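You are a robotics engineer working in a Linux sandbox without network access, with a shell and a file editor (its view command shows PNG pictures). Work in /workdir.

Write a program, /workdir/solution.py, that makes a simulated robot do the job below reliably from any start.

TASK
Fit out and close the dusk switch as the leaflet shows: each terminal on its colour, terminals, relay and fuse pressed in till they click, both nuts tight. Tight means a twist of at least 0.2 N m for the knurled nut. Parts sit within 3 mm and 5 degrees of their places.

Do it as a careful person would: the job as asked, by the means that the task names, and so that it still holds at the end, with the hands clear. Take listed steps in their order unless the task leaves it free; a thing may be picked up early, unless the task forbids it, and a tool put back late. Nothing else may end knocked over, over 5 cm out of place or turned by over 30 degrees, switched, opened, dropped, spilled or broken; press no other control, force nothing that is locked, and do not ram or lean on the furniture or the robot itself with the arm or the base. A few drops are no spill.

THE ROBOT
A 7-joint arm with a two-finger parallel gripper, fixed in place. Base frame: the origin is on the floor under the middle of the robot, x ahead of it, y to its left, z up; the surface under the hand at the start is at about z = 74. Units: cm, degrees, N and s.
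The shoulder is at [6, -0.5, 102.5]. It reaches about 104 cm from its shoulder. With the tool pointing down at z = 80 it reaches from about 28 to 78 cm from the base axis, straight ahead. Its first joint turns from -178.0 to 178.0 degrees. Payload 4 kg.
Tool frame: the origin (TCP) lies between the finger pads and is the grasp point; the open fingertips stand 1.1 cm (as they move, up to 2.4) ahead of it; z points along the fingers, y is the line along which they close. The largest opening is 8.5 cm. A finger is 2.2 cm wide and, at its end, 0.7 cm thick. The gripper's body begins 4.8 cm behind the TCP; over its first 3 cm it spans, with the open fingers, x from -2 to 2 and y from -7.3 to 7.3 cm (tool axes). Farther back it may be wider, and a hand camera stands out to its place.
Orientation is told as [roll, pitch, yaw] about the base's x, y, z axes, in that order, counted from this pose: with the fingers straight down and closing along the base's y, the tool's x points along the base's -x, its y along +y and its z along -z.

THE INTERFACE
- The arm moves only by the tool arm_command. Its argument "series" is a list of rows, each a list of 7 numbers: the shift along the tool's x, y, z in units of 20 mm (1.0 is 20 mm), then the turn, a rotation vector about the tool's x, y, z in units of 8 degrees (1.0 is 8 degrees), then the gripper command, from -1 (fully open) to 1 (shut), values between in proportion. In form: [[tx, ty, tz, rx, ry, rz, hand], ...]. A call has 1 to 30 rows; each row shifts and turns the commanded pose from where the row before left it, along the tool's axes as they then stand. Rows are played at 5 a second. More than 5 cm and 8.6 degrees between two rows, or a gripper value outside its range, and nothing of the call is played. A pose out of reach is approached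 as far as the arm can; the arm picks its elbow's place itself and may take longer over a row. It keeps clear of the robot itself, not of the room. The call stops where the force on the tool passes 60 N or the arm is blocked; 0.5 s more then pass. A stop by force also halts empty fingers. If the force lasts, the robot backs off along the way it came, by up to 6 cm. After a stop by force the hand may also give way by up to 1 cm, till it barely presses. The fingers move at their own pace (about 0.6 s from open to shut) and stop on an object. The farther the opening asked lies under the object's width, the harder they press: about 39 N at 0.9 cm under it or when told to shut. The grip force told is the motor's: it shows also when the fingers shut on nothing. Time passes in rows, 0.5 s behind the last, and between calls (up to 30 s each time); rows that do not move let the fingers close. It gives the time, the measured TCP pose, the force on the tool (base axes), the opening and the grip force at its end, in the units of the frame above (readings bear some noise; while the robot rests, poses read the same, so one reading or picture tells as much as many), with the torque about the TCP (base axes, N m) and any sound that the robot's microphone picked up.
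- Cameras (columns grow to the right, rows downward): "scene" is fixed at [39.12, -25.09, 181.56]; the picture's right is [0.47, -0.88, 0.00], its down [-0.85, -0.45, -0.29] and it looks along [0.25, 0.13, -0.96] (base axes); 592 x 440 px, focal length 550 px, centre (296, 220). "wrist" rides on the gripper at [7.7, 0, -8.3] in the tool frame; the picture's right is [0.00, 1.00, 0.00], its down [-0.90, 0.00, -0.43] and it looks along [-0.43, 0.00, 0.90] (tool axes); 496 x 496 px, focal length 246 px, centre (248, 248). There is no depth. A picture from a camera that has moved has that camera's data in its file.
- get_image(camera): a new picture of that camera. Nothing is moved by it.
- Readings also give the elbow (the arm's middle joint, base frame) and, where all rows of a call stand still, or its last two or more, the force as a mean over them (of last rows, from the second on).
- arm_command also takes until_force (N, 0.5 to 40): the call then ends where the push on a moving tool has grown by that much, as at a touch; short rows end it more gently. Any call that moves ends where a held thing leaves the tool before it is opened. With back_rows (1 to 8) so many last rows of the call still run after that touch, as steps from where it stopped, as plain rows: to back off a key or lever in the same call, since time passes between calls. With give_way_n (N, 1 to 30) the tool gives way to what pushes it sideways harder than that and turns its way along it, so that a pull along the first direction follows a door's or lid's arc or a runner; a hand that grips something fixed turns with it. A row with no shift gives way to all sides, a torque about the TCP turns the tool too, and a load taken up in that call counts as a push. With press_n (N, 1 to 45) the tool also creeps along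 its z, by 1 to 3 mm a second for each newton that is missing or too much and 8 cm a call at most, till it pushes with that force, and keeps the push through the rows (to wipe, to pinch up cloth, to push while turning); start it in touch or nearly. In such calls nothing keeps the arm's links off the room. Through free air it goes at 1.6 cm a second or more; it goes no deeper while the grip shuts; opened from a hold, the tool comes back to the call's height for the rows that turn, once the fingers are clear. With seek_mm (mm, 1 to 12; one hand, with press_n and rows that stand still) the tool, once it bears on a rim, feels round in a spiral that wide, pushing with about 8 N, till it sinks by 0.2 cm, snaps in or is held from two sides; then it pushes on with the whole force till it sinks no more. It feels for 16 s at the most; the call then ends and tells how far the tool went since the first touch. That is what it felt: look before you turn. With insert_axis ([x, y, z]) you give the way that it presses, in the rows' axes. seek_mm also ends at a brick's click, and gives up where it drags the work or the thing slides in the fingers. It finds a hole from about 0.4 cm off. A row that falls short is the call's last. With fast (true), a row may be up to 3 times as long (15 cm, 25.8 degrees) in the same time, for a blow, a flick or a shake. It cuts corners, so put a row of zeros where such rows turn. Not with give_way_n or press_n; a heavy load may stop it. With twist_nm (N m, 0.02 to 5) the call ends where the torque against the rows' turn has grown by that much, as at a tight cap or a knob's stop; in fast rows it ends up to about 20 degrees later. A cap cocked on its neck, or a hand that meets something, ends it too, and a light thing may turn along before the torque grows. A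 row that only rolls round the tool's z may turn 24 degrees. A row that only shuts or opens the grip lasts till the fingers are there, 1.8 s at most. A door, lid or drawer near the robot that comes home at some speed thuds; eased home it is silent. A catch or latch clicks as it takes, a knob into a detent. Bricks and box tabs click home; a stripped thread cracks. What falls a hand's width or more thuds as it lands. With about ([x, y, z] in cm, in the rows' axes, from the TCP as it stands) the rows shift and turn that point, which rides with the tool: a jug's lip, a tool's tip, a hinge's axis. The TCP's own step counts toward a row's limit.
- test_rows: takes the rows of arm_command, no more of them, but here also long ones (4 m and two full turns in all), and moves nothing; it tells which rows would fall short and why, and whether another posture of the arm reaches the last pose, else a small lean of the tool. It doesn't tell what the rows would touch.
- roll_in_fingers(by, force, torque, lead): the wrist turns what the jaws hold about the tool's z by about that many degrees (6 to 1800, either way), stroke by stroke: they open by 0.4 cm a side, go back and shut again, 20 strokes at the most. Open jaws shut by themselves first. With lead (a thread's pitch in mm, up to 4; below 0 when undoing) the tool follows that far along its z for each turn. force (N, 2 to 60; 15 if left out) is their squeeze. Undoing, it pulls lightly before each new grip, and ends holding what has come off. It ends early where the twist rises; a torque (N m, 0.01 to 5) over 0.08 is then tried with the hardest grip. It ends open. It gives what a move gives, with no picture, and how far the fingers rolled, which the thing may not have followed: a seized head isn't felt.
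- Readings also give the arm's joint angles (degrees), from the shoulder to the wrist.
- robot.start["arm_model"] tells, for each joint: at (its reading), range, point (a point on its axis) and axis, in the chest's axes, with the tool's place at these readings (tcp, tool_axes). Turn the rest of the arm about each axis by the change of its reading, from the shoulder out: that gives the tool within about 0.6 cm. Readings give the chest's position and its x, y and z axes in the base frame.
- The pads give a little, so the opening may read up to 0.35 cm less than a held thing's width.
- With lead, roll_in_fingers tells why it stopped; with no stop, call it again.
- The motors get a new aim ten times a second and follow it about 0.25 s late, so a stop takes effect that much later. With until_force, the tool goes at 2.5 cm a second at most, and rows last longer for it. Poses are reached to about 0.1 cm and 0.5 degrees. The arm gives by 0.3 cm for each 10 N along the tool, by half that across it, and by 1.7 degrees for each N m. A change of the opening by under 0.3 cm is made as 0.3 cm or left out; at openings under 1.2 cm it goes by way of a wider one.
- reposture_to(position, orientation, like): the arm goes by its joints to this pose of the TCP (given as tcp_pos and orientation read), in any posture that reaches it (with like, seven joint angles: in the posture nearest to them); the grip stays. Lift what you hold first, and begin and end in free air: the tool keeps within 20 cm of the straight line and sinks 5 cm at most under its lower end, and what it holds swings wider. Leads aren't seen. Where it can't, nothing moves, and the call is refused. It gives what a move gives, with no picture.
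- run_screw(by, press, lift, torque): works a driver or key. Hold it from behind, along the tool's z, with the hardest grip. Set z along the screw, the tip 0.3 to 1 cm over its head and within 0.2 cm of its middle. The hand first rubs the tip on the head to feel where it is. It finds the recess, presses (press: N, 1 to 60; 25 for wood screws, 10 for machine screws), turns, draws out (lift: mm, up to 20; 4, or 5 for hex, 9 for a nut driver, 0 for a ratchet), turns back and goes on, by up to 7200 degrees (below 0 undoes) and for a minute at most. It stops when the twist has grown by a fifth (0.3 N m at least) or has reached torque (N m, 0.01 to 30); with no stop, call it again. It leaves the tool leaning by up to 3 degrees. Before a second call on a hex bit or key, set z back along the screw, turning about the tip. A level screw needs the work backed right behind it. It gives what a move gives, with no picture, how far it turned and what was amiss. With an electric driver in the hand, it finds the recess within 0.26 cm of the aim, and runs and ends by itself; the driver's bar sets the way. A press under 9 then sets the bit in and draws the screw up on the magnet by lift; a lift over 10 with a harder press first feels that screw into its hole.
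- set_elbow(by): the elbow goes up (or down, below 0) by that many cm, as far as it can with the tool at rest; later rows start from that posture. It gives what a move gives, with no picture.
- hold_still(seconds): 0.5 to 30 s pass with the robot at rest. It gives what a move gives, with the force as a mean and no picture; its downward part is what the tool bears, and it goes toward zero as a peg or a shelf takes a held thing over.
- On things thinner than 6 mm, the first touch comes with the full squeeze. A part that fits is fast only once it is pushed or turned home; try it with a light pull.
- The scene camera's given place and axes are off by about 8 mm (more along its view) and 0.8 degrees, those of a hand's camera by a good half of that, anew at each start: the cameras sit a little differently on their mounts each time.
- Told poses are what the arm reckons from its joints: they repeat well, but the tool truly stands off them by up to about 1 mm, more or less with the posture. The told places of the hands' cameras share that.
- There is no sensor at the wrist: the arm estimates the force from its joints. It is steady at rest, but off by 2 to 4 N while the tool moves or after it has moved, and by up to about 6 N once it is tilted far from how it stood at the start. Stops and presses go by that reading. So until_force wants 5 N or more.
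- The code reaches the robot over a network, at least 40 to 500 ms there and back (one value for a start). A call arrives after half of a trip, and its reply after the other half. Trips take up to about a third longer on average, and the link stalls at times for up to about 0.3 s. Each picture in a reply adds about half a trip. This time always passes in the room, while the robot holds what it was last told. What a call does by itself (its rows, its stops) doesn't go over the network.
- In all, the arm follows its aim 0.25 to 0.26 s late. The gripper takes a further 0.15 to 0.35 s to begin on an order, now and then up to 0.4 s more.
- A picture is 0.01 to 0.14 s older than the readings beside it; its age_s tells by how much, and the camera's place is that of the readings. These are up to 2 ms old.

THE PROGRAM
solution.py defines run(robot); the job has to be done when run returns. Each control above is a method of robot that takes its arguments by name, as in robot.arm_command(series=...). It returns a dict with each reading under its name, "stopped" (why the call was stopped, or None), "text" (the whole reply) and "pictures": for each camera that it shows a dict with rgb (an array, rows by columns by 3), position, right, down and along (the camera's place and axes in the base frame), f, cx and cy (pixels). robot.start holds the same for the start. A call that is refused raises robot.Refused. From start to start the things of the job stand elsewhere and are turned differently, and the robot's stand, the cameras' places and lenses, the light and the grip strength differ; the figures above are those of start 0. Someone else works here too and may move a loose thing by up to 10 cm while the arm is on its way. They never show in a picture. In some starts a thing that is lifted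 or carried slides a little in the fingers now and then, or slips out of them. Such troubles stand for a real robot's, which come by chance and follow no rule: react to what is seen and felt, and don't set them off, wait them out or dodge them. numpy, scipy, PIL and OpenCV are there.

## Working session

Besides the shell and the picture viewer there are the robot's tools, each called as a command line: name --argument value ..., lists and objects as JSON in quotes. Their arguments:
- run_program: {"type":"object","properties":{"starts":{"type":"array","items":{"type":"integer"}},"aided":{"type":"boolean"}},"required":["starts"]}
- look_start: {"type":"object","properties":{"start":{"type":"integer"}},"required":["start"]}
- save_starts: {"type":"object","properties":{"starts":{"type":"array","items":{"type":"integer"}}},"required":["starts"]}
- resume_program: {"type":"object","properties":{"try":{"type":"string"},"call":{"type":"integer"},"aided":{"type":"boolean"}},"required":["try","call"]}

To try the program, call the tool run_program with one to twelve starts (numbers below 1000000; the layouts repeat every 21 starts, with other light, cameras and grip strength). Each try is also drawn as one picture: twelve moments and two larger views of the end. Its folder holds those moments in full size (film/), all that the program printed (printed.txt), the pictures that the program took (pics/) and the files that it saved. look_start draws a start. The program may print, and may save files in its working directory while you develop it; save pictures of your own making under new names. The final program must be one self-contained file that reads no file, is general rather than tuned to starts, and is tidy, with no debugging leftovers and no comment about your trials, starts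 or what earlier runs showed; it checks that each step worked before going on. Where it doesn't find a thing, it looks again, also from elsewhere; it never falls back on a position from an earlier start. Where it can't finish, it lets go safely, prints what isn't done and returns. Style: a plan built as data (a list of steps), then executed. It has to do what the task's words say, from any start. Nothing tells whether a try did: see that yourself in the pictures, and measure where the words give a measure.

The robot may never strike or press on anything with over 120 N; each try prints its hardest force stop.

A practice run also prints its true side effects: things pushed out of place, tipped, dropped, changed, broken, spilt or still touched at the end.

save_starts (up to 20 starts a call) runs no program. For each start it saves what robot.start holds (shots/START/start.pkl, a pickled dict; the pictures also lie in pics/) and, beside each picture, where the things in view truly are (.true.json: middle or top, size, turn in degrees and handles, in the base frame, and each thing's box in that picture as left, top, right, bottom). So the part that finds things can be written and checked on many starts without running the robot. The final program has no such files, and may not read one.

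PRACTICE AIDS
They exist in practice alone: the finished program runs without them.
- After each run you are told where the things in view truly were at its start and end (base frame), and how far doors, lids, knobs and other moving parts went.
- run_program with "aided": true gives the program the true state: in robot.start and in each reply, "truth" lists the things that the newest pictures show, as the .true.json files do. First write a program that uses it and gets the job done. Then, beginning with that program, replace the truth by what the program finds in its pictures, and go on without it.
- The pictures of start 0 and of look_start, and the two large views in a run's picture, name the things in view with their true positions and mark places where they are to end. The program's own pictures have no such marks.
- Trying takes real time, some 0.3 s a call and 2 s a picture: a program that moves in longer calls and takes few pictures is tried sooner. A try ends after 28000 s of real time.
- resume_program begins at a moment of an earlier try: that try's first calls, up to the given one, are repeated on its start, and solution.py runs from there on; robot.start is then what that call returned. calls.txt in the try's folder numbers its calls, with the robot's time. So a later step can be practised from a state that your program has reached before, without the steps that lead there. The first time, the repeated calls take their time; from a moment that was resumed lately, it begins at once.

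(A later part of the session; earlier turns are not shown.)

View /tmp/m_scene0.png

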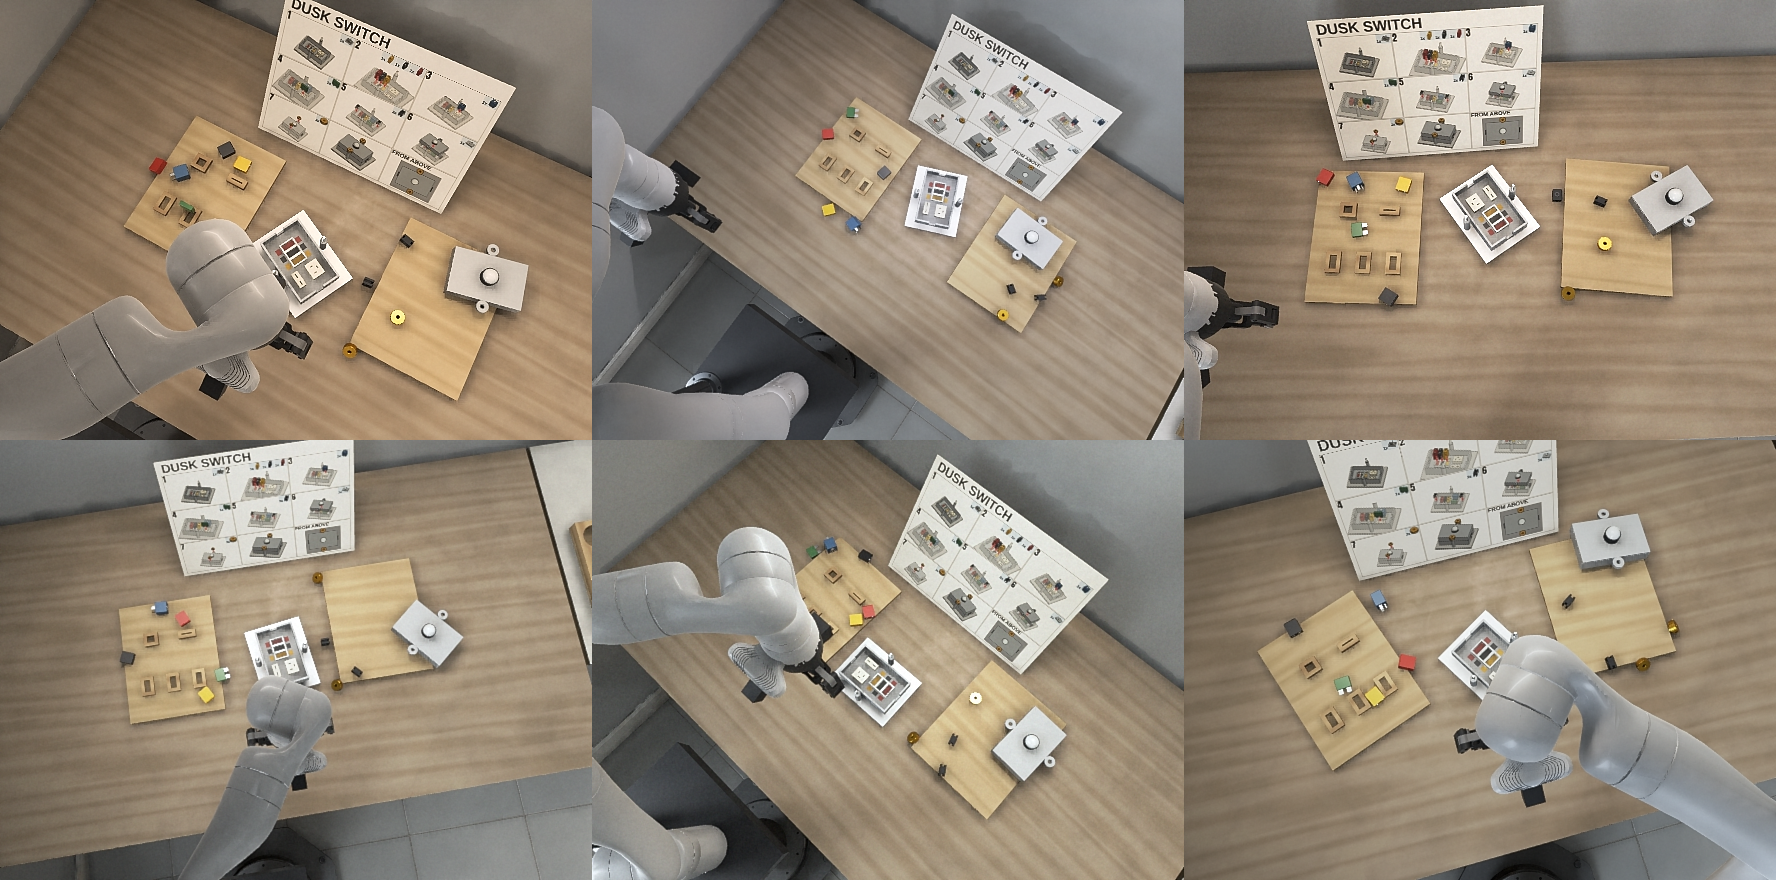

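View /tmp/m_scene1.png

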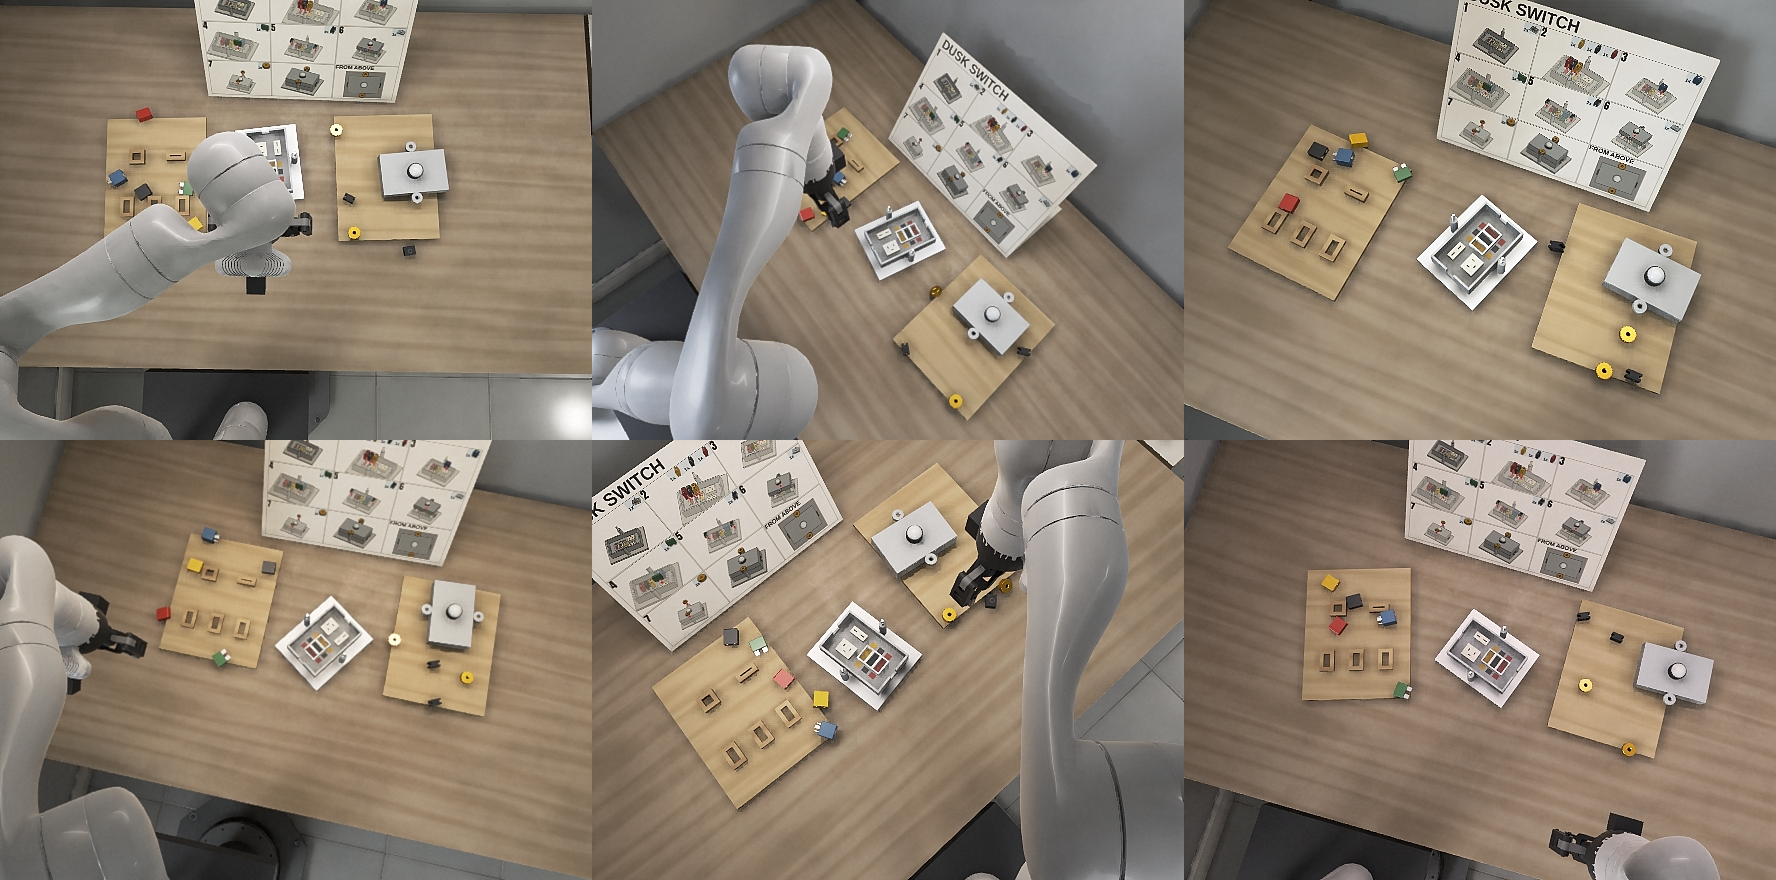

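View /tmp/m_scene2.png

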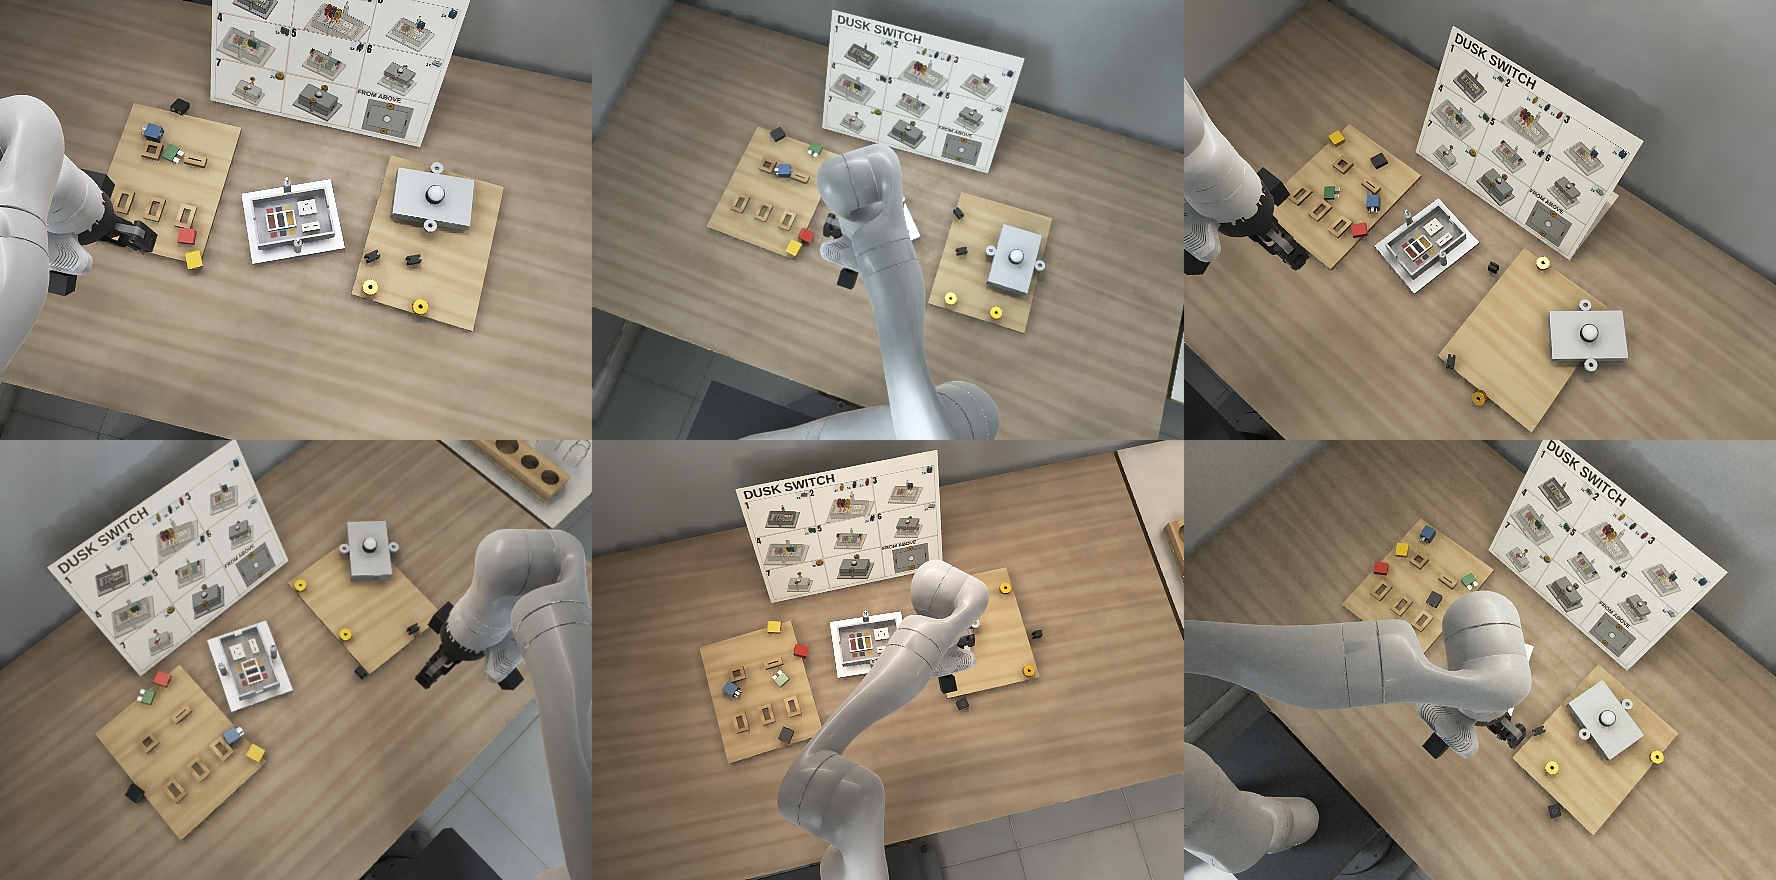

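```bash
mkdir -p /workdir/dev; cd /workdir; cat > dev/lib0.py <<'EOF'
import numpy as np, pickle, time
from scipy.spatial.transform import Rotation as Rot
R0=np.diag([-1.,1.,-1.])
def rpy(r,p,y): return Rot.from_euler('xyz',[r,p,y],degrees=True).as_matrix()@R0
def to_rpy(R): return Rot.from_matrix(R@R0).as_euler('xyz',degrees=True)
class Arm:
    def __init__(s,robot):
        s.r=robot; s.last=robot.start; s.hand=-1
    @property
    def p(s): return np.array(s.last['tcp_pos'],float)
    @property
    def R(s): return rpy(*s.last['orientation'])
    def rows(s,p,R,step=4.5,ang=8.,hand=None):
        if hand is not None: s.hand=hand
        p0,Rc=s.p,s.R
        rv=Rot.from_matrix(Rc.T@R).as_rotvec()
        n=int(max(1,np.ceil(np.linalg.norm(p-p0)/step),np.ceil(np.degrees(np.linalg.norm(rv))/ang)))
        d=(np.array(p)-p0)/n; out=[]
        for i in range(n):
            out.append(list(Rc.T@d/2)+list(np.degrees(rv)/n/8)+[s.hand])
            Rc=Rc@Rot.from_rotvec(rv/n).as_matrix()
        return [[float(v) for v in r] for r in out]
    def go(s,p,R,step=4.5,ang=8.,hand=None,**k):
        rows=s.rows(np.array(p,float),R,step,ang,hand)
        for i in range(0,len(rows),30):
            s.last=s.r.arm_command(series=rows[i:i+30],**k)
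            if s.last['stopped']: print('STOP',s.last['stopped']); break
        return s.last
    def cam_at(s,target,dist,R):
        # put the wrist camera so that target is on its axis
        along=R@np.array([-0.43,0,0.903]); c=np.array(target)-along*dist
        return s.go(c-R@np.array([7.7,0,-8.3]),R)
EOF
cat dev/lib0.py > solution.py; cat >> solution.py <<'EOF'
def run(robot):
    a=Arm(robot)
    print(robot.start.get('truth'))
    r=a.go([50,0,105],rpy(0,0,0)); print(r['text']); print(r.keys(), r['pictures'].keys())
    # leaflet
    for y in (8,-3,-14):
      for z in (93,83):
        R=rpy(0,-35,0)
        r=a.cam_at([85+(z-87)*0.4,y,z],19,R); print(r['tcp_pos'],r['orientation'],r['joint angles'])
        r=robot.get_image(camera='wrist')
    print(r['text'])
    a.go([55,0,105],rpy(0,0,0))
    for yaw in (0,-60,60):
        r=a.cam_at([59.8,-4.8,76],19,rpy(0,10,yaw)); print(r['tcp_pos'],r['orientation'],r['joint angles'])
        r=robot.get_image(camera='wrist')
EOF
```

```text
(no output)
```

run_program --starts '[7]' --aided true

```text
start 7: the program ran to its end; ended at 20 s after 20 calls; force stops 0; side effects: none; picture: runs/002_start7/film.png
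truly, at the start (base frame, cm): dusk switch case middle [59.8, -4.8, 78.0], turned 167.0 degrees; slide-in grommet middle [63.6, -40.8, 75.9], turned 37.0 degrees; slide-in grommet middle [44.7, -24.7, 75.9], turned 150.0 degrees; sensor lid middle [63.1, -31.0, 77.6], turned -86.0 degrees; rail terminal middle [46.6, 13.6, 75.5], turned 178.0 degrees; rail terminal middle [54.8, 10.3, 75.5], turned -90.0 degrees; rail terminal middle [51.2, 11.1, 75.5], turned -132.0 degrees; plug-in relay middle [58.1, 16.0, 76.0], turned -170.0 degrees; plug-in fuse middle [66.9, 25.6, 75.3], turned -165.0 degrees; knurled nut middle [57.9, -19.6, 75.2], turned 155.0 degrees; knurled nut middle [45.9, -38.9, 75.6], turned -169.0 degrees; electrics board middle [58.6, 21.3, 75.0], turned -88.0 degrees; dusk switch leaflet middle [85.1, -2.6, 87.3], turned -89.0 degrees
truly, at the end (base frame, cm): dusk switch case middle [59.8, -4.8, 78.0], turned 167.0 degrees; slide-in grommet middle [63.6, -40.8, 75.9], turned 37.0 degrees; slide-in grommet middle [44.7, -24.7, 75.9], turned 150.0 degrees; sensor lid middle [63.1, -31.0, 77.6], turned -86.0 degrees; rail terminal middle [46.6, 13.6, 75.5], turned 178.0 degrees; rail terminal middle [54.8, 10.3, 75.5], turned -90.0 degrees; rail terminal middle [51.2, 11.1, 75.5], turned -132.0 degrees; plug-in relay middle [58.1, 16.0, 76.0], turned -170.0 degrees; plug-in fuse middle [66.9, 25.6, 75.3], turned -165.0 degrees; knurled nut middle [57.9, -19.6, 75.2], turned 155.0 degrees; knurled nut middle [45.9, -38.9, 75.6], turned -169.0 degrees; dusk switch leaflet middle [85.1, -2.6, 87.3], turned -89.0 degrees; electrics board middle [58.6, 21.3, 75.0], turned -88.0 degrees; closing board middle [58.6, -31.3, 74.4], turned -86.0 degrees
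.2, 2.6, 3.0], 'yaw': -90.0, 'tilt': 90, 'foot_top_z': [74.9, 76.1]}, {'name': 'rail terminal', 'centre': [51.2, 11.1, 75.5], 'size': [1.2, 2.6, 3.0], 'yaw': -132.0, 'tilt': 90, 'foot_top_z': [74.9, 76.1]}, {'name': 'plug-in relay', 'centre': [58.1, 16.0, 76.0], 'size': [2.6, 2.2, 3.8], 'yaw': -170.0, 'tilt': 90, 'foot_top_z': [74.9, 77.1]}, {'name': 'plug-in fuse', 'centre': [66.9, 25.6, 75.3], 'size': [2.9, 0.9, 3.2], 'yaw': -165.0, 'tilt': 90, 'foot_top_z': [74.9, 75.8]}, {'name': 'knurled nut', 'centre': [57.9, -19.6, 75.2], 'size': [2.6, 2.6, 1.5], 'yaw': 155.0, 'tilt': 51, 'foot_top_z': [73.3, 77.1]}, {'name': 'knurled nut', 'centre': [45.9, -38.9, 75.6], 'size': [2.6, 2.6, 1.5], 'yaw': -169.0, 'tilt': 0, 'foot_top_z': [74.9, 76.4]}, {'name': 'electrics board', 'centre': [58.6, 21.3, 75.0], 'size': [22.0, 28.0, 2.0], 'yaw': -88.0, 'tilt': 0, 'foot_top_z': [74.0, 76.0]}, {'name': 'dusk switch leaflet', 'centre': [85.1, -2.6, 87.3], 'size': [42.0, 19.3, 26.5], 'yaw': -89.0, 'tilt': 0, 'foot_top_z': [74.0, 100.5]}]
clock: 1.3
tcp_pos: [49.94, -0.04, 104.99]
orientation: [0.0, 0.0, 0.0]
wrist_force: [0.1, 1.2, 0.3]
moment: [-0.16, 0.06, 0.15]
gripper_width: 8.51
finger_force: 0.1
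joint angles: [-42.9, 47.5, -93.0, 82.1, 48.0, 97.5, 136.7]
elbow: [27.61, -21.69, 131.31]
joints allow a turn about the tool's z of: [350.0, -50.0]
chest position: [-0.01, -0.01, 102.49]
chest axes: [[1.0, 0.0, 0.0], [0.0, 1.0, 0.0], [0.0, 0.0, 1.0]]
dict_keys(['stopped', 'text', 'clock', 'tcp_pos', 'orientation', 'wrist_force', 'moment', 'gripper_width', 'finger_force', 'joint angles', 'elbow', "joints allow a turn about the tool's z of", 'chest position', 'chest axes', 'truth', 'pictures']) dict_keys([])
[82.02, 8.01, 100.01] [0.0, -35.0, -0.2] [-18.2, 61.5, -76.5, 60.9, 82.6, 66.8, 135.4]
[77.9, 8.06, 89.9] [-0.1, -35.4, 0.3] [-23.2, 64.5, -71.6, 80.2, 92.6, 57.5, 118.1]
[82.04, -3.14, 100.05] [0.3, -34.6, -0.2] [-29.8, 62.6, -79.7, 61.5, 79.5, 65.0, 146.1]
[77.86, -3.03, 89.92] [-0.3, -35.2, 0.4] [-35.6, 65.5, -74.0, 81.3, 90.0, 54.1, 129.6]
[81.96, -13.97, 99.99] [0.2, -34.7, -0.2] [-38.4, 65.0, -82.4, 57.3, 76.6, 64.6, 159.1]
[77.96, -14.06, 89.94] [0.0, -35.0, -0.3] [-45.6, 68.5, -77.1, 76.7, 85.5, 53.0, 144.8]
taken
[60.71, -4.71, 84.61] [0.1, 10.5, 0.0] [-30.3, 69.6, -72.7, 64.8, 58.8, 93.1, 150.2]
[60.35, -5.83, 84.88] [0.0, 10.1, -60.4] [-38.2, 65.0, -67.8, 71.7, 48.5, 79.8, 96.1]
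[60.27, -4.11, 84.8] [-0.2, 9.8, 38.0] [-28.0, 87.1, -107.5, 70.6, 92.4, 117.3, 175.2]
```

```bash
cd /workdir; ls runs/002_start7 runs/002_start7/pics; cat runs/002_start7/calls.txt | head -8; cat > dev/mont.py <<'EOF'
import sys
from PIL import Image
def mont(files,out,cols=3,scale=1,crop=None):
    ims=[Image.open(f).convert('RGB') if isinstance(f,str) else Image.fromarray(f) for f in files]
    if crop: ims=[i.crop(crop) for i in ims]
    ims=[i.resize((int(i.width*scale),int(i.height*scale)),Image.LANCZOS) for i in ims]
    w=max(i.width for i in ims);h=max(i.height for i in ims)
    M=Image.new('RGB',(w*min(cols,len(ims)),h*((len(ims)+cols-1)//cols)))
    for i,im in enumerate(ims): M.paste(im,((i%cols)*w,(i//cols)*h))
    M.save(out)
if __name__=='__main__':
    import argparse
    p=argparse.ArgumentParser();p.add_argument('f',nargs='+');p.add_argument('-o',default='/tmp/m.png');p.add_argument('-c',type=int,default=3);p.add_argument('-s',type=float,default=1);p.add_argument('-x',type=int,nargs=4)
    a=p.parse_args();mont(a.f,a.o,a.c,a.s,a.x)
EOF
python3 dev/mont.py $(ls runs/002_start7/pics/*wrist.png | tail -9) -c 3
```

```text
runs/002_start7:
calls.txt
film
film.png
pics
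printed.txt
solution.py

runs/002_start7/pics:
000_scene.json
000_scene.png
000_wrist.json
000_wrist.png
003_wrist.json
003_wrist.png
005_wrist.json
005_wrist.png
008_wrist.json
008_wrist.png
010_wrist.json
010_wrist.png
012_wrist.json
012_wrist.png
014_wrist.json
014_wrist.png
018_wrist.json
018_wrist.png
020_wrist.json
020_wrist.png
023_wrist.json
023_wrist.png
1 1.3 s arm_command
2 3.6 s arm_command
3 3.6 s get_image
4 4.8 s arm_command
5 4.9 s get_image
6 6.2 s arm_command
7 6.3 s get_image
8 7.6 s arm_command
```

View /tmp/m.png

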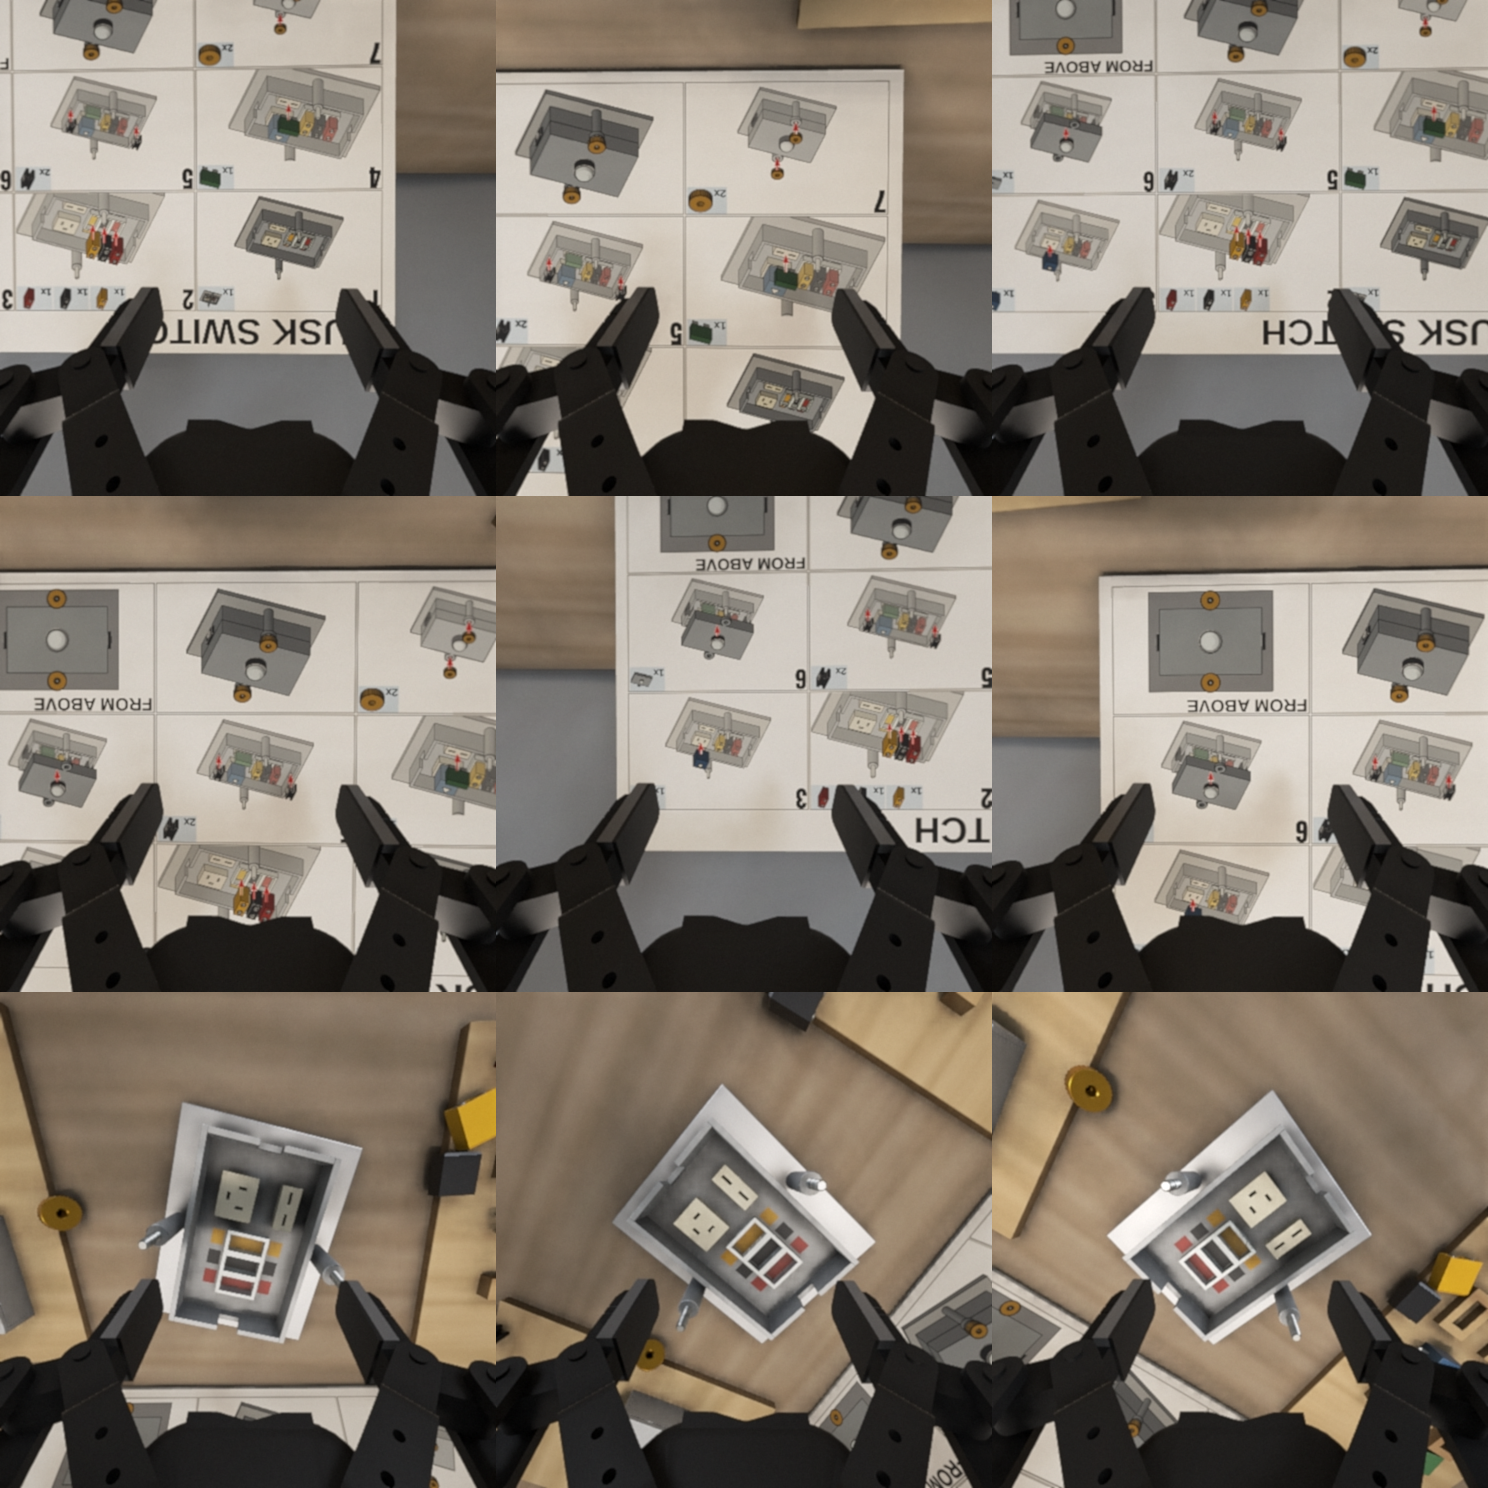

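```bash
cd /workdir; python3 -c "
from PIL import Image
import sys; sys.path.insert(0,'dev')
P='runs/002_start7/pics/'
a=Image.open(P+'008_wrist.png').crop((0,60,496,320)).rotate(180).resize((1488,780),Image.LANCZOS)
b=Image.open(P+'018_wrist.png').crop((130,100,378,360)).resize((744,780),Image.LANCZOS)
c=Image.open(P+'020_wrist.png').crop((120,90,368,350)).resize((744,780),Image.LANCZOS)
M=Image.new('RGB',(1488,1560));M.paste(a,(0,0));M.paste(b,(0,780));M.paste(c,(744,780));M.save('/tmp/m.png')"
```

```text
(no output)
```

View /tmp/m.png

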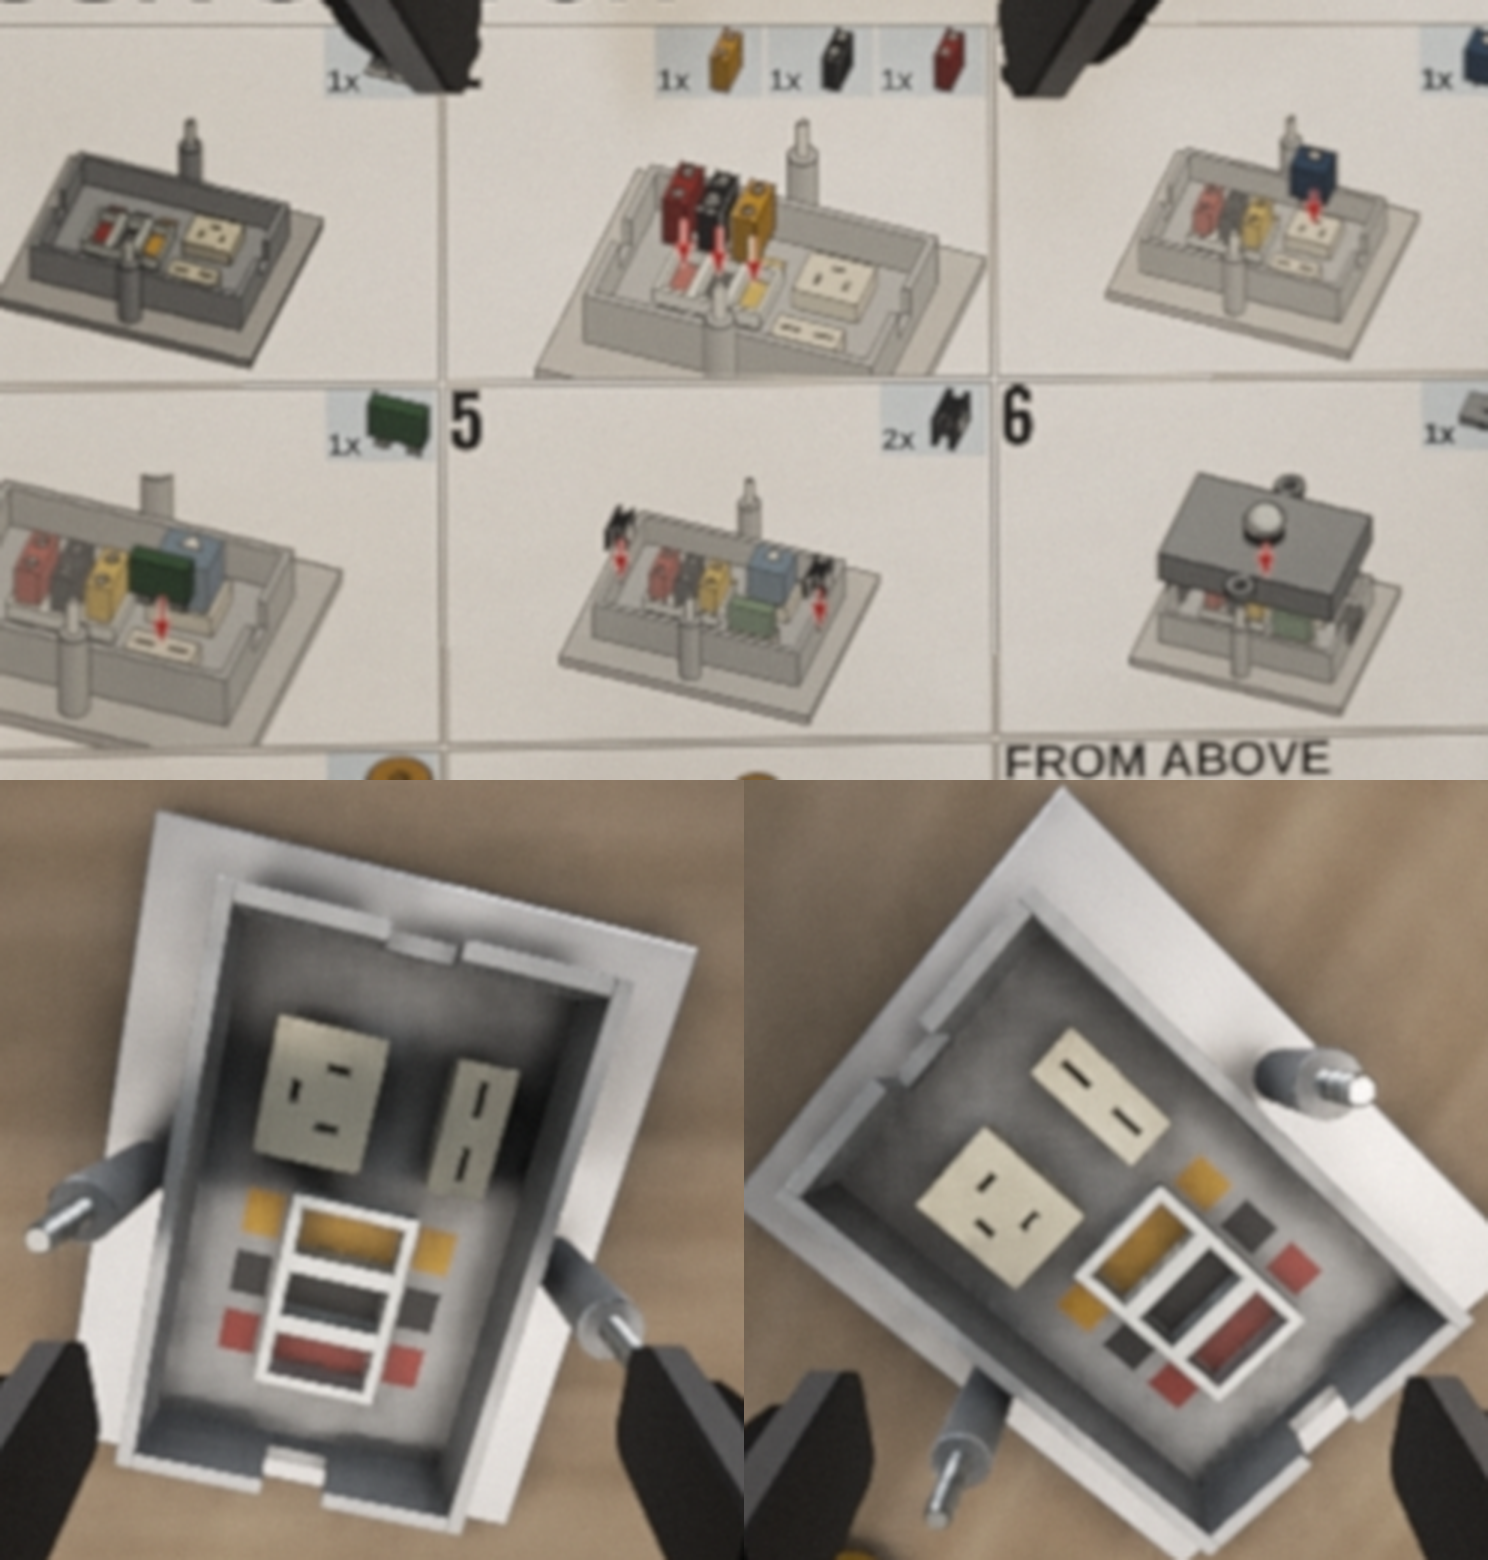

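```bash
cd /workdir; python3 -c "
import pickle,numpy as np,sys
sys.path.insert(0,'dev')
from lib0 import *
np.set_printoptions(precision=4,suppress=True)
for s in range(0,20,3):
    d=pickle.load(open(f'shots/{s}/start.pkl','rb'))
    w=d['pictures']['wrist']; R=rpy(*d['orientation']); sc=d['pictures']['scene']
    print(R.T@(np.array(w['position'])-d['tcp_pos']),R.T@w['along'],R.T@w['right'],w['f'],w['cx'],sc['f'],np.round(sc['position']),d['joint angles'],d['chest position'],d['arm_model']['point'][1])
print(w.keys(),w['rgb'].dtype)
"
cat >> dev/lib0.py <<'EOF'
class Kin:
    def __init__(s,start):
        m=start['arm_model']; s.at=np.array(m['at']); s.lim=np.array(m['range'])
        C=np.array(start['chest axes']).T; c=np.array(start['chest position'])
        s.pt=np.array(m['point'])@C.T+c; s.ax=np.array(m['axis'])@C.T; s.ax/=np.linalg.norm(s.ax,axis=1)[:,None]
        s.tcp=C@np.array(m['tcp'])+c; s.Rt=C@np.array(m['tool_axes']).T
    def fk(s,q):
        Rs=Rot.from_rotvec(s.ax*np.radians(q-s.at)[:,None]).as_matrix()
        R=np.eye(3);t=np.zeros(3);P=[];A=[]
        for i in range(7):
            P.append(R@s.pt[i]+t);A.append(R@s.ax[i])
            t=t+R@(s.pt[i]-Rs[i]@s.pt[i]);R=R@Rs[i]
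        return R@s.tcp+t,R@s.Rt,np.array(P),np.array(A)
    def ik(s,p,R,q,pref=None,it=60):
        q=np.array(q,float)
        for k in range(it):
            pc,Rc,P,A=s.fk(q)
            e=np.r_[(p-pc)/30,Rot.from_matrix(R@Rc.T).as_rotvec()]
            J=np.r_[np.cross(A,pc-P).T/30,A.T]
            Ji=J.T@np.linalg.inv(J@J.T+1e-4*np.eye(6))
            g=np.zeros(7); g[2]=-np.radians(q[2]-(pref or 0))*0.5
            dq=Ji@e+(np.eye(7)-Ji@J)@g*(k<it-10)
            dq*=min(1,0.4/np.abs(dq).max()); q=q+np.degrees(dq)
            q[[0,2,4,6]]=(q[[0,2,4,6]]+180)%360-180
            q[[1,3,5]]=np.clip(q[[1,3,5]],s.lim[[1,3,5],0],s.lim[[1,3,5],1])
        return q,np.linalg.norm(e)
EOF
cat dev/lib0.py > solution.py; cat >> solution.py <<'EOF'
def run(robot):
    a=Arm(robot); K=Kin(robot.start)
    tr=[t for t in robot.start['truth']]
    def view(c,dist,yaw,tilt):
        R=Rot.from_euler('z',yaw,degrees=True).as_matrix()@rpy(0,tilt,0)
        along=R@np.array([-0.43,0,0.903]); p=np.array(c)-along*dist-R@np.array([7.7,0,-8.3])
        q,e=K.ik(p,R,[np.degrees(np.arctan2(p[1],p[0])),30,0,90,0,60,0])
        if e>0.01 or abs(q[6])>172: print('skip',yaw,q.round(),e); return
        if abs(q[6]-a.last['joint angles'][6])>150 or abs(a.last['joint angles'][2])>40:
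            a.go(a.p+[0,0,max(0,97-a.p[2])],a.R)
            try: a.last=robot.reposture_to(position=[float(v) for v in p+[0,0,12]],orientation=[float(v) for v in to_rpy(R)],like=[float(v) for v in q])
            except robot.Refused as ex: print('ref',ex); return
            print('rep',a.last['text'][:60].replace('\n',' '),a.last['joint angles'],q.round())
        a.go(a.p+[0,0,max(0,86-a.p[2])],a.R)
        a.go([p[0],p[1],max(86,p[2])],R)
        r=a.go(p,R); print(np.round(r['tcp_pos']-p,2),r['joint angles'])
        robot.get_image(camera='wrist')
    for t in tr:
        if t['name'] in('rail terminal',) and t['centre'][0]!=46.6: continue
        if t['name'] in('dusk switch case','electrics board','dusk switch leaflet'): continue
        if t['name']=='slide-in grommet' and t['centre'][0]>60: continue
        print(t)
        big=t['name']=='sensor lid'
        for yaw in (30,120,210,300):
            view(t['centre'],21 if big else 15.5,yaw,-5)
EOF
```

```text
[ 7.71    0.0335 -8.3   ] [-0.4305  0.0018  0.9027] [ 0.0014  1.     -0.0015] 246.5 248.0 550.3 [ 39. -25. 182.] [-2.2, 13.0, 26.0, 87.2, -5.8, 81.2, -151.5] [-0.0, 0.0, 102.49] [5.98, -0.54, 0.0]
[ 7.6744  0.0301 -8.2966] [-0.4305 -0.0005  0.9027] [-0.0002  1.      0.0004] 246.5 248.0 604.4 [ 31. -12. 213.] [10.3, 11.3, 39.7, 91.5, -7.3, 79.9, -149.6] [0.01, 0.01, 102.48] [6.1, -0.53, 0.0]
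[ 7.67   -0.0166 -8.27  ] [-0.4295  0.0006  0.903 ] [-0.0017  1.     -0.0015] 246.5 248.0 487.5 [ 35. -10. 179.] [-134.7, -40.8, -77.9, 91.7, -40.1, 96.6, -125.0] [0.01, 0.01, 102.48] [5.62, 0.38, 0.0]
[ 7.71  -0.011 -8.3  ] [-0.4288  0.0007  0.9034] [ 0.0008  1.     -0.0005] 246.5 248.0 482.8 [ 38. -13. 179.] [6.6, 30.8, -33.0, 80.5, 16.9, 73.7, 139.5] [-0.0, 0.02, 102.47] [6.06, -0.53, 0.0]
[ 7.6755 -0.01   -8.3034] [-0.4301  0.0009  0.9029] [ 0.001   1.     -0.0005] 246.5 248.0 563.3 [ 36. -26. 176.] [-31.4, 32.8, -57.7, 88.5, 28.4, 74.5, 150.1] [0.01, -0.01, 102.49] [5.72, -0.46, 0.0]
[ 7.68    0.0234 -8.28  ] [-0.4307  0.0003  0.9024] [-0.      1.     -0.0005] 246.5 248.0 523.0 [ 34.  13. 182.] [-23.3, 16.0, 18.8, 94.7, -5.4, 70.2, -136.7] [0.01, 0.01, 102.48] [5.79, -0.49, 0.0]
[ 7.6855  0.02   -8.3034] [-0.4301  0.0004  0.9028] [ 0.0004  1.     -0.0002] 246.5 248.0 601.4 [ 29.  16. 177.] [40.4, 15.4, -4.2, 94.5, 1.3, 70.2, 135.1] [0.01, 0.01, 102.49] [6.35, -0.41, 0.0]
dict_keys(['position', 'right', 'down', 'along', 'f', 'cx', 'cy', 'age_s', 'rgb']) uint8
```

run_program --starts '[7]' --aided true

```text
start 7: the program ran to its end; ended at 224 s after 126 calls; force stops 0; side effects: none; picture: runs/003_start7/film.png
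truly, at the start (base frame, cm): dusk switch case middle [59.8, -4.8, 78.0], turned 167.0 degrees; slide-in grommet middle [63.6, -40.8, 75.9], turned 37.0 degrees; slide-in grommet middle [44.7, -24.7, 75.9], turned 150.0 degrees; sensor lid middle [63.1, -31.0, 77.6], turned -86.0 degrees; rail terminal middle [46.6, 13.6, 75.5], turned 178.0 degrees; rail terminal middle [54.8, 10.3, 75.5], turned -90.0 degrees; rail terminal middle [51.2, 11.1, 75.5], turned -132.0 degrees; plug-in relay middle [58.1, 16.0, 76.0], turned -170.0 degrees; plug-in fuse middle [66.9, 25.6, 75.3], turned -165.0 degrees; knurled nut middle [57.9, -19.6, 75.2], turned 155.0 degrees; knurled nut middle [45.9, -38.9, 75.6], turned -169.0 degrees; electrics board middle [58.6, 21.3, 75.0], turned -88.0 degrees; dusk switch leaflet middle [85.1, -2.6, 87.3], turned -89.0 degrees
truly, at the end (base frame, cm): dusk switch case middle [59.8, -4.8, 78.0], turned 167.0 degrees; slide-in grommet middle [63.6, -40.8, 75.9], turned 37.0 degrees; slide-in grommet middle [44.7, -24.7, 75.9], turned 150.0 degrees; sensor lid middle [63.1, -31.0, 77.6], turned -86.0 degrees; rail terminal middle [46.6, 13.6, 75.5], turned 178.0 degrees; rail terminal middle [54.8, 10.3, 75.5], turned -90.0 degrees; rail terminal middle [51.2, 11.1, 75.5], turned -132.0 degrees; plug-in relay middle [58.1, 16.0, 76.0], turned -170.0 degrees; plug-in fuse middle [66.9, 25.6, 75.3], turned -165.0 degrees; knurled nut middle [57.9, -19.6, 75.2], turned 155.0 degrees; knurled nut middle [45.9, -38.9, 75.6], turned -169.0 degrees; closing board middle [58.6, -31.3, 74.4], turned -86.0 degrees
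5.4, -9.4, 107.2, 0.7, 39.0, -77.4]
[-0.01 -0.01  0.03] [0.5, 40.0, -27.8, 103.3, 24.5, 48.0, -11.0]
[-0.06  0.06 -0.06] [-8.9, 44.2, -46.7, 107.8, 48.9, 50.4, 55.2]
{'name': 'plug-in relay', 'centre': [58.1, 16.0, 76.0], 'size': [2.6, 2.2, 3.8], 'yaw': -170.0, 'tilt': 90, 'foot_top_z': [74.9, 77.1]}
rep clock: 115.7 tcp_pos: [58.6, 16.28, 93.75] orientation: [-0. [20.7, 34.2, 7.2, 79.7, -6.0, 61.6, -162.2] [  16.   43.    0.   88.   -2.   44. -165.]
[0.05 0.08 0.12] [19.8, 42.9, 5.5, 88.0, -7.0, 44.5, -161.1]
[0.06 0.03 0.15] [4.5, 47.5, -18.6, 81.2, 10.7, 54.4, -83.8]
[ 0.07 -0.04  0.01] [-1.8, 54.0, -38.1, 76.6, 33.7, 66.2, -10.9]
[-0.12  0.03 -0.04] [-7.9, 57.5, -54.0, 83.1, 53.9, 67.0, 63.0]
{'name': 'plug-in fuse', 'centre': [66.9, 25.6, 75.3], 'size': [2.9, 0.9, 3.2], 'yaw': -165.0, 'tilt': 90, 'foot_top_z': [74.9, 75.8]}
skip 30 [  22.   57.    0.   58.   -1.   60. -172.] 1.8403440274225862e-15
rep clock: 141.9 tcp_pos: [66.66, 26.05, 93.03] orientation: [0. [18.7, 56.8, -7.8, 36.7, 1.7, 87.5, -83.2] [ 21.  61.   0.  49.  -5.  71. -79.]
[-0.03  0.01  0.  ] [18.3, 61.5, -7.2, 48.9, 1.4, 70.6, -82.2]
[ 0.03 -0.01 -0.01] [17.7, 65.7, -17.8, 41.3, 17.1, 79.6, 0.0]
[-0.06  0.03 -0.01] [13.7, 64.0, -31.1, 50.0, 34.0, 73.0, 79.9]
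{'name': 'knurled nut', 'centre': [57.9, -19.6, 75.2], 'size': [2.6, 2.6, 1.5], 'yaw': 155.0, 'tilt': 51, 'foot_top_z': [73.3, 77.1]}
rep clock: 167.5 tcp_pos: [58.36, -19.28, 93.0] orientation: [-0 [-22.7, 36.8, -0.5, 76.3, -3.9, 63.9, -125.8] [ -23.   46.    0.   84.   -5.   47. -124.]
[-0.01 -0.02 -0.09] [-23.4, 45.5, -1.4, 84.7, -4.0, 46.6, -124.6]
[-0.03  0.09  0.04] [-33.6, 51.1, -22.0, 76.6, 15.8, 59.4, -50.2]
[-0.01  0.03 -0.08] [-39.0, 55.4, -39.8, 76.9, 39.2, 65.3, 22.5]
[-0.09 -0.03  0.09] [-48.0, 59.7, -57.6, 83.8, 58.4, 65.4, 99.3]
{'name': 'knurled nut', 'centre': [45.9, -38.9, 75.6], 'size': [2.6, 2.6, 1.5], 'yaw': -169.0, 'tilt': 0, 'foot_top_z': [74.9, 76.4]}
rep clock: 199.5 tcp_pos: [46.35, -38.66, 93.38] orientation: [0 [-50.8, 38.4, -7.8, 73.0, 0.0, 67.5, -105.2] [ -47.   46.    0.   82.   -6.   51. -100.]
[-0.06  0.01 -0.17] [-50.8, 46.8, -7.5, 81.6, 0.8, 50.7, -104.7]
[ 0.07  0.01 -0.04] [-58.6, 52.7, -27.3, 74.3, 22.5, 63.1, -31.1]
[ 0.06 -0.    0.  ] [-64.2, 56.1, -44.3, 77.5, 44.5, 66.2, 42.4]
rep clock: 220.4 tcp_pos: [46.16, -39.39, 93.31] orientation: [0 [-52.6, 37.1, -15.3, 77.0, 11.9, 62.5, 155.6] [-44.  45.  -0.  85.   2.  45. 162.]
[ 0.04 -0.04  0.01] [-51.0, 45.6, -12.2, 84.9, 13.8, 46.1, 153.5]
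```

```bash
cd /workdir; grep -v "^\[" runs/003_start7/printed.txt | cut -c1-60 | grep -v rep; F=$(ls runs/003_start7/pics/*wrist.png | tail -n +2); echo $F | wc -w;  python3 dev/mont.py $F -c 6 -s 2 -x 183 183 313 313
```

```text
{'name': 'slide-in grommet', 'centre': [44.7, -24.7, 75.9], 
{'name': 'sensor lid', 'centre': [63.1, -31.0, 77.6], 'size'
{'name': 'rail terminal', 'centre': [46.6, 13.6, 75.5], 'siz
{'name': 'plug-in relay', 'centre': [58.1, 16.0, 76.0], 'siz
{'name': 'plug-in fuse', 'centre': [66.9, 25.6, 75.3], 'size
skip 30 [  22.   57.    0.   58.   -1.   60. -172.] 1.840344
{'name': 'knurled nut', 'centre': [57.9, -19.6, 75.2], 'size
{'name': 'knurled nut', 'centre': [45.9, -38.9, 75.6], 'size
27
```

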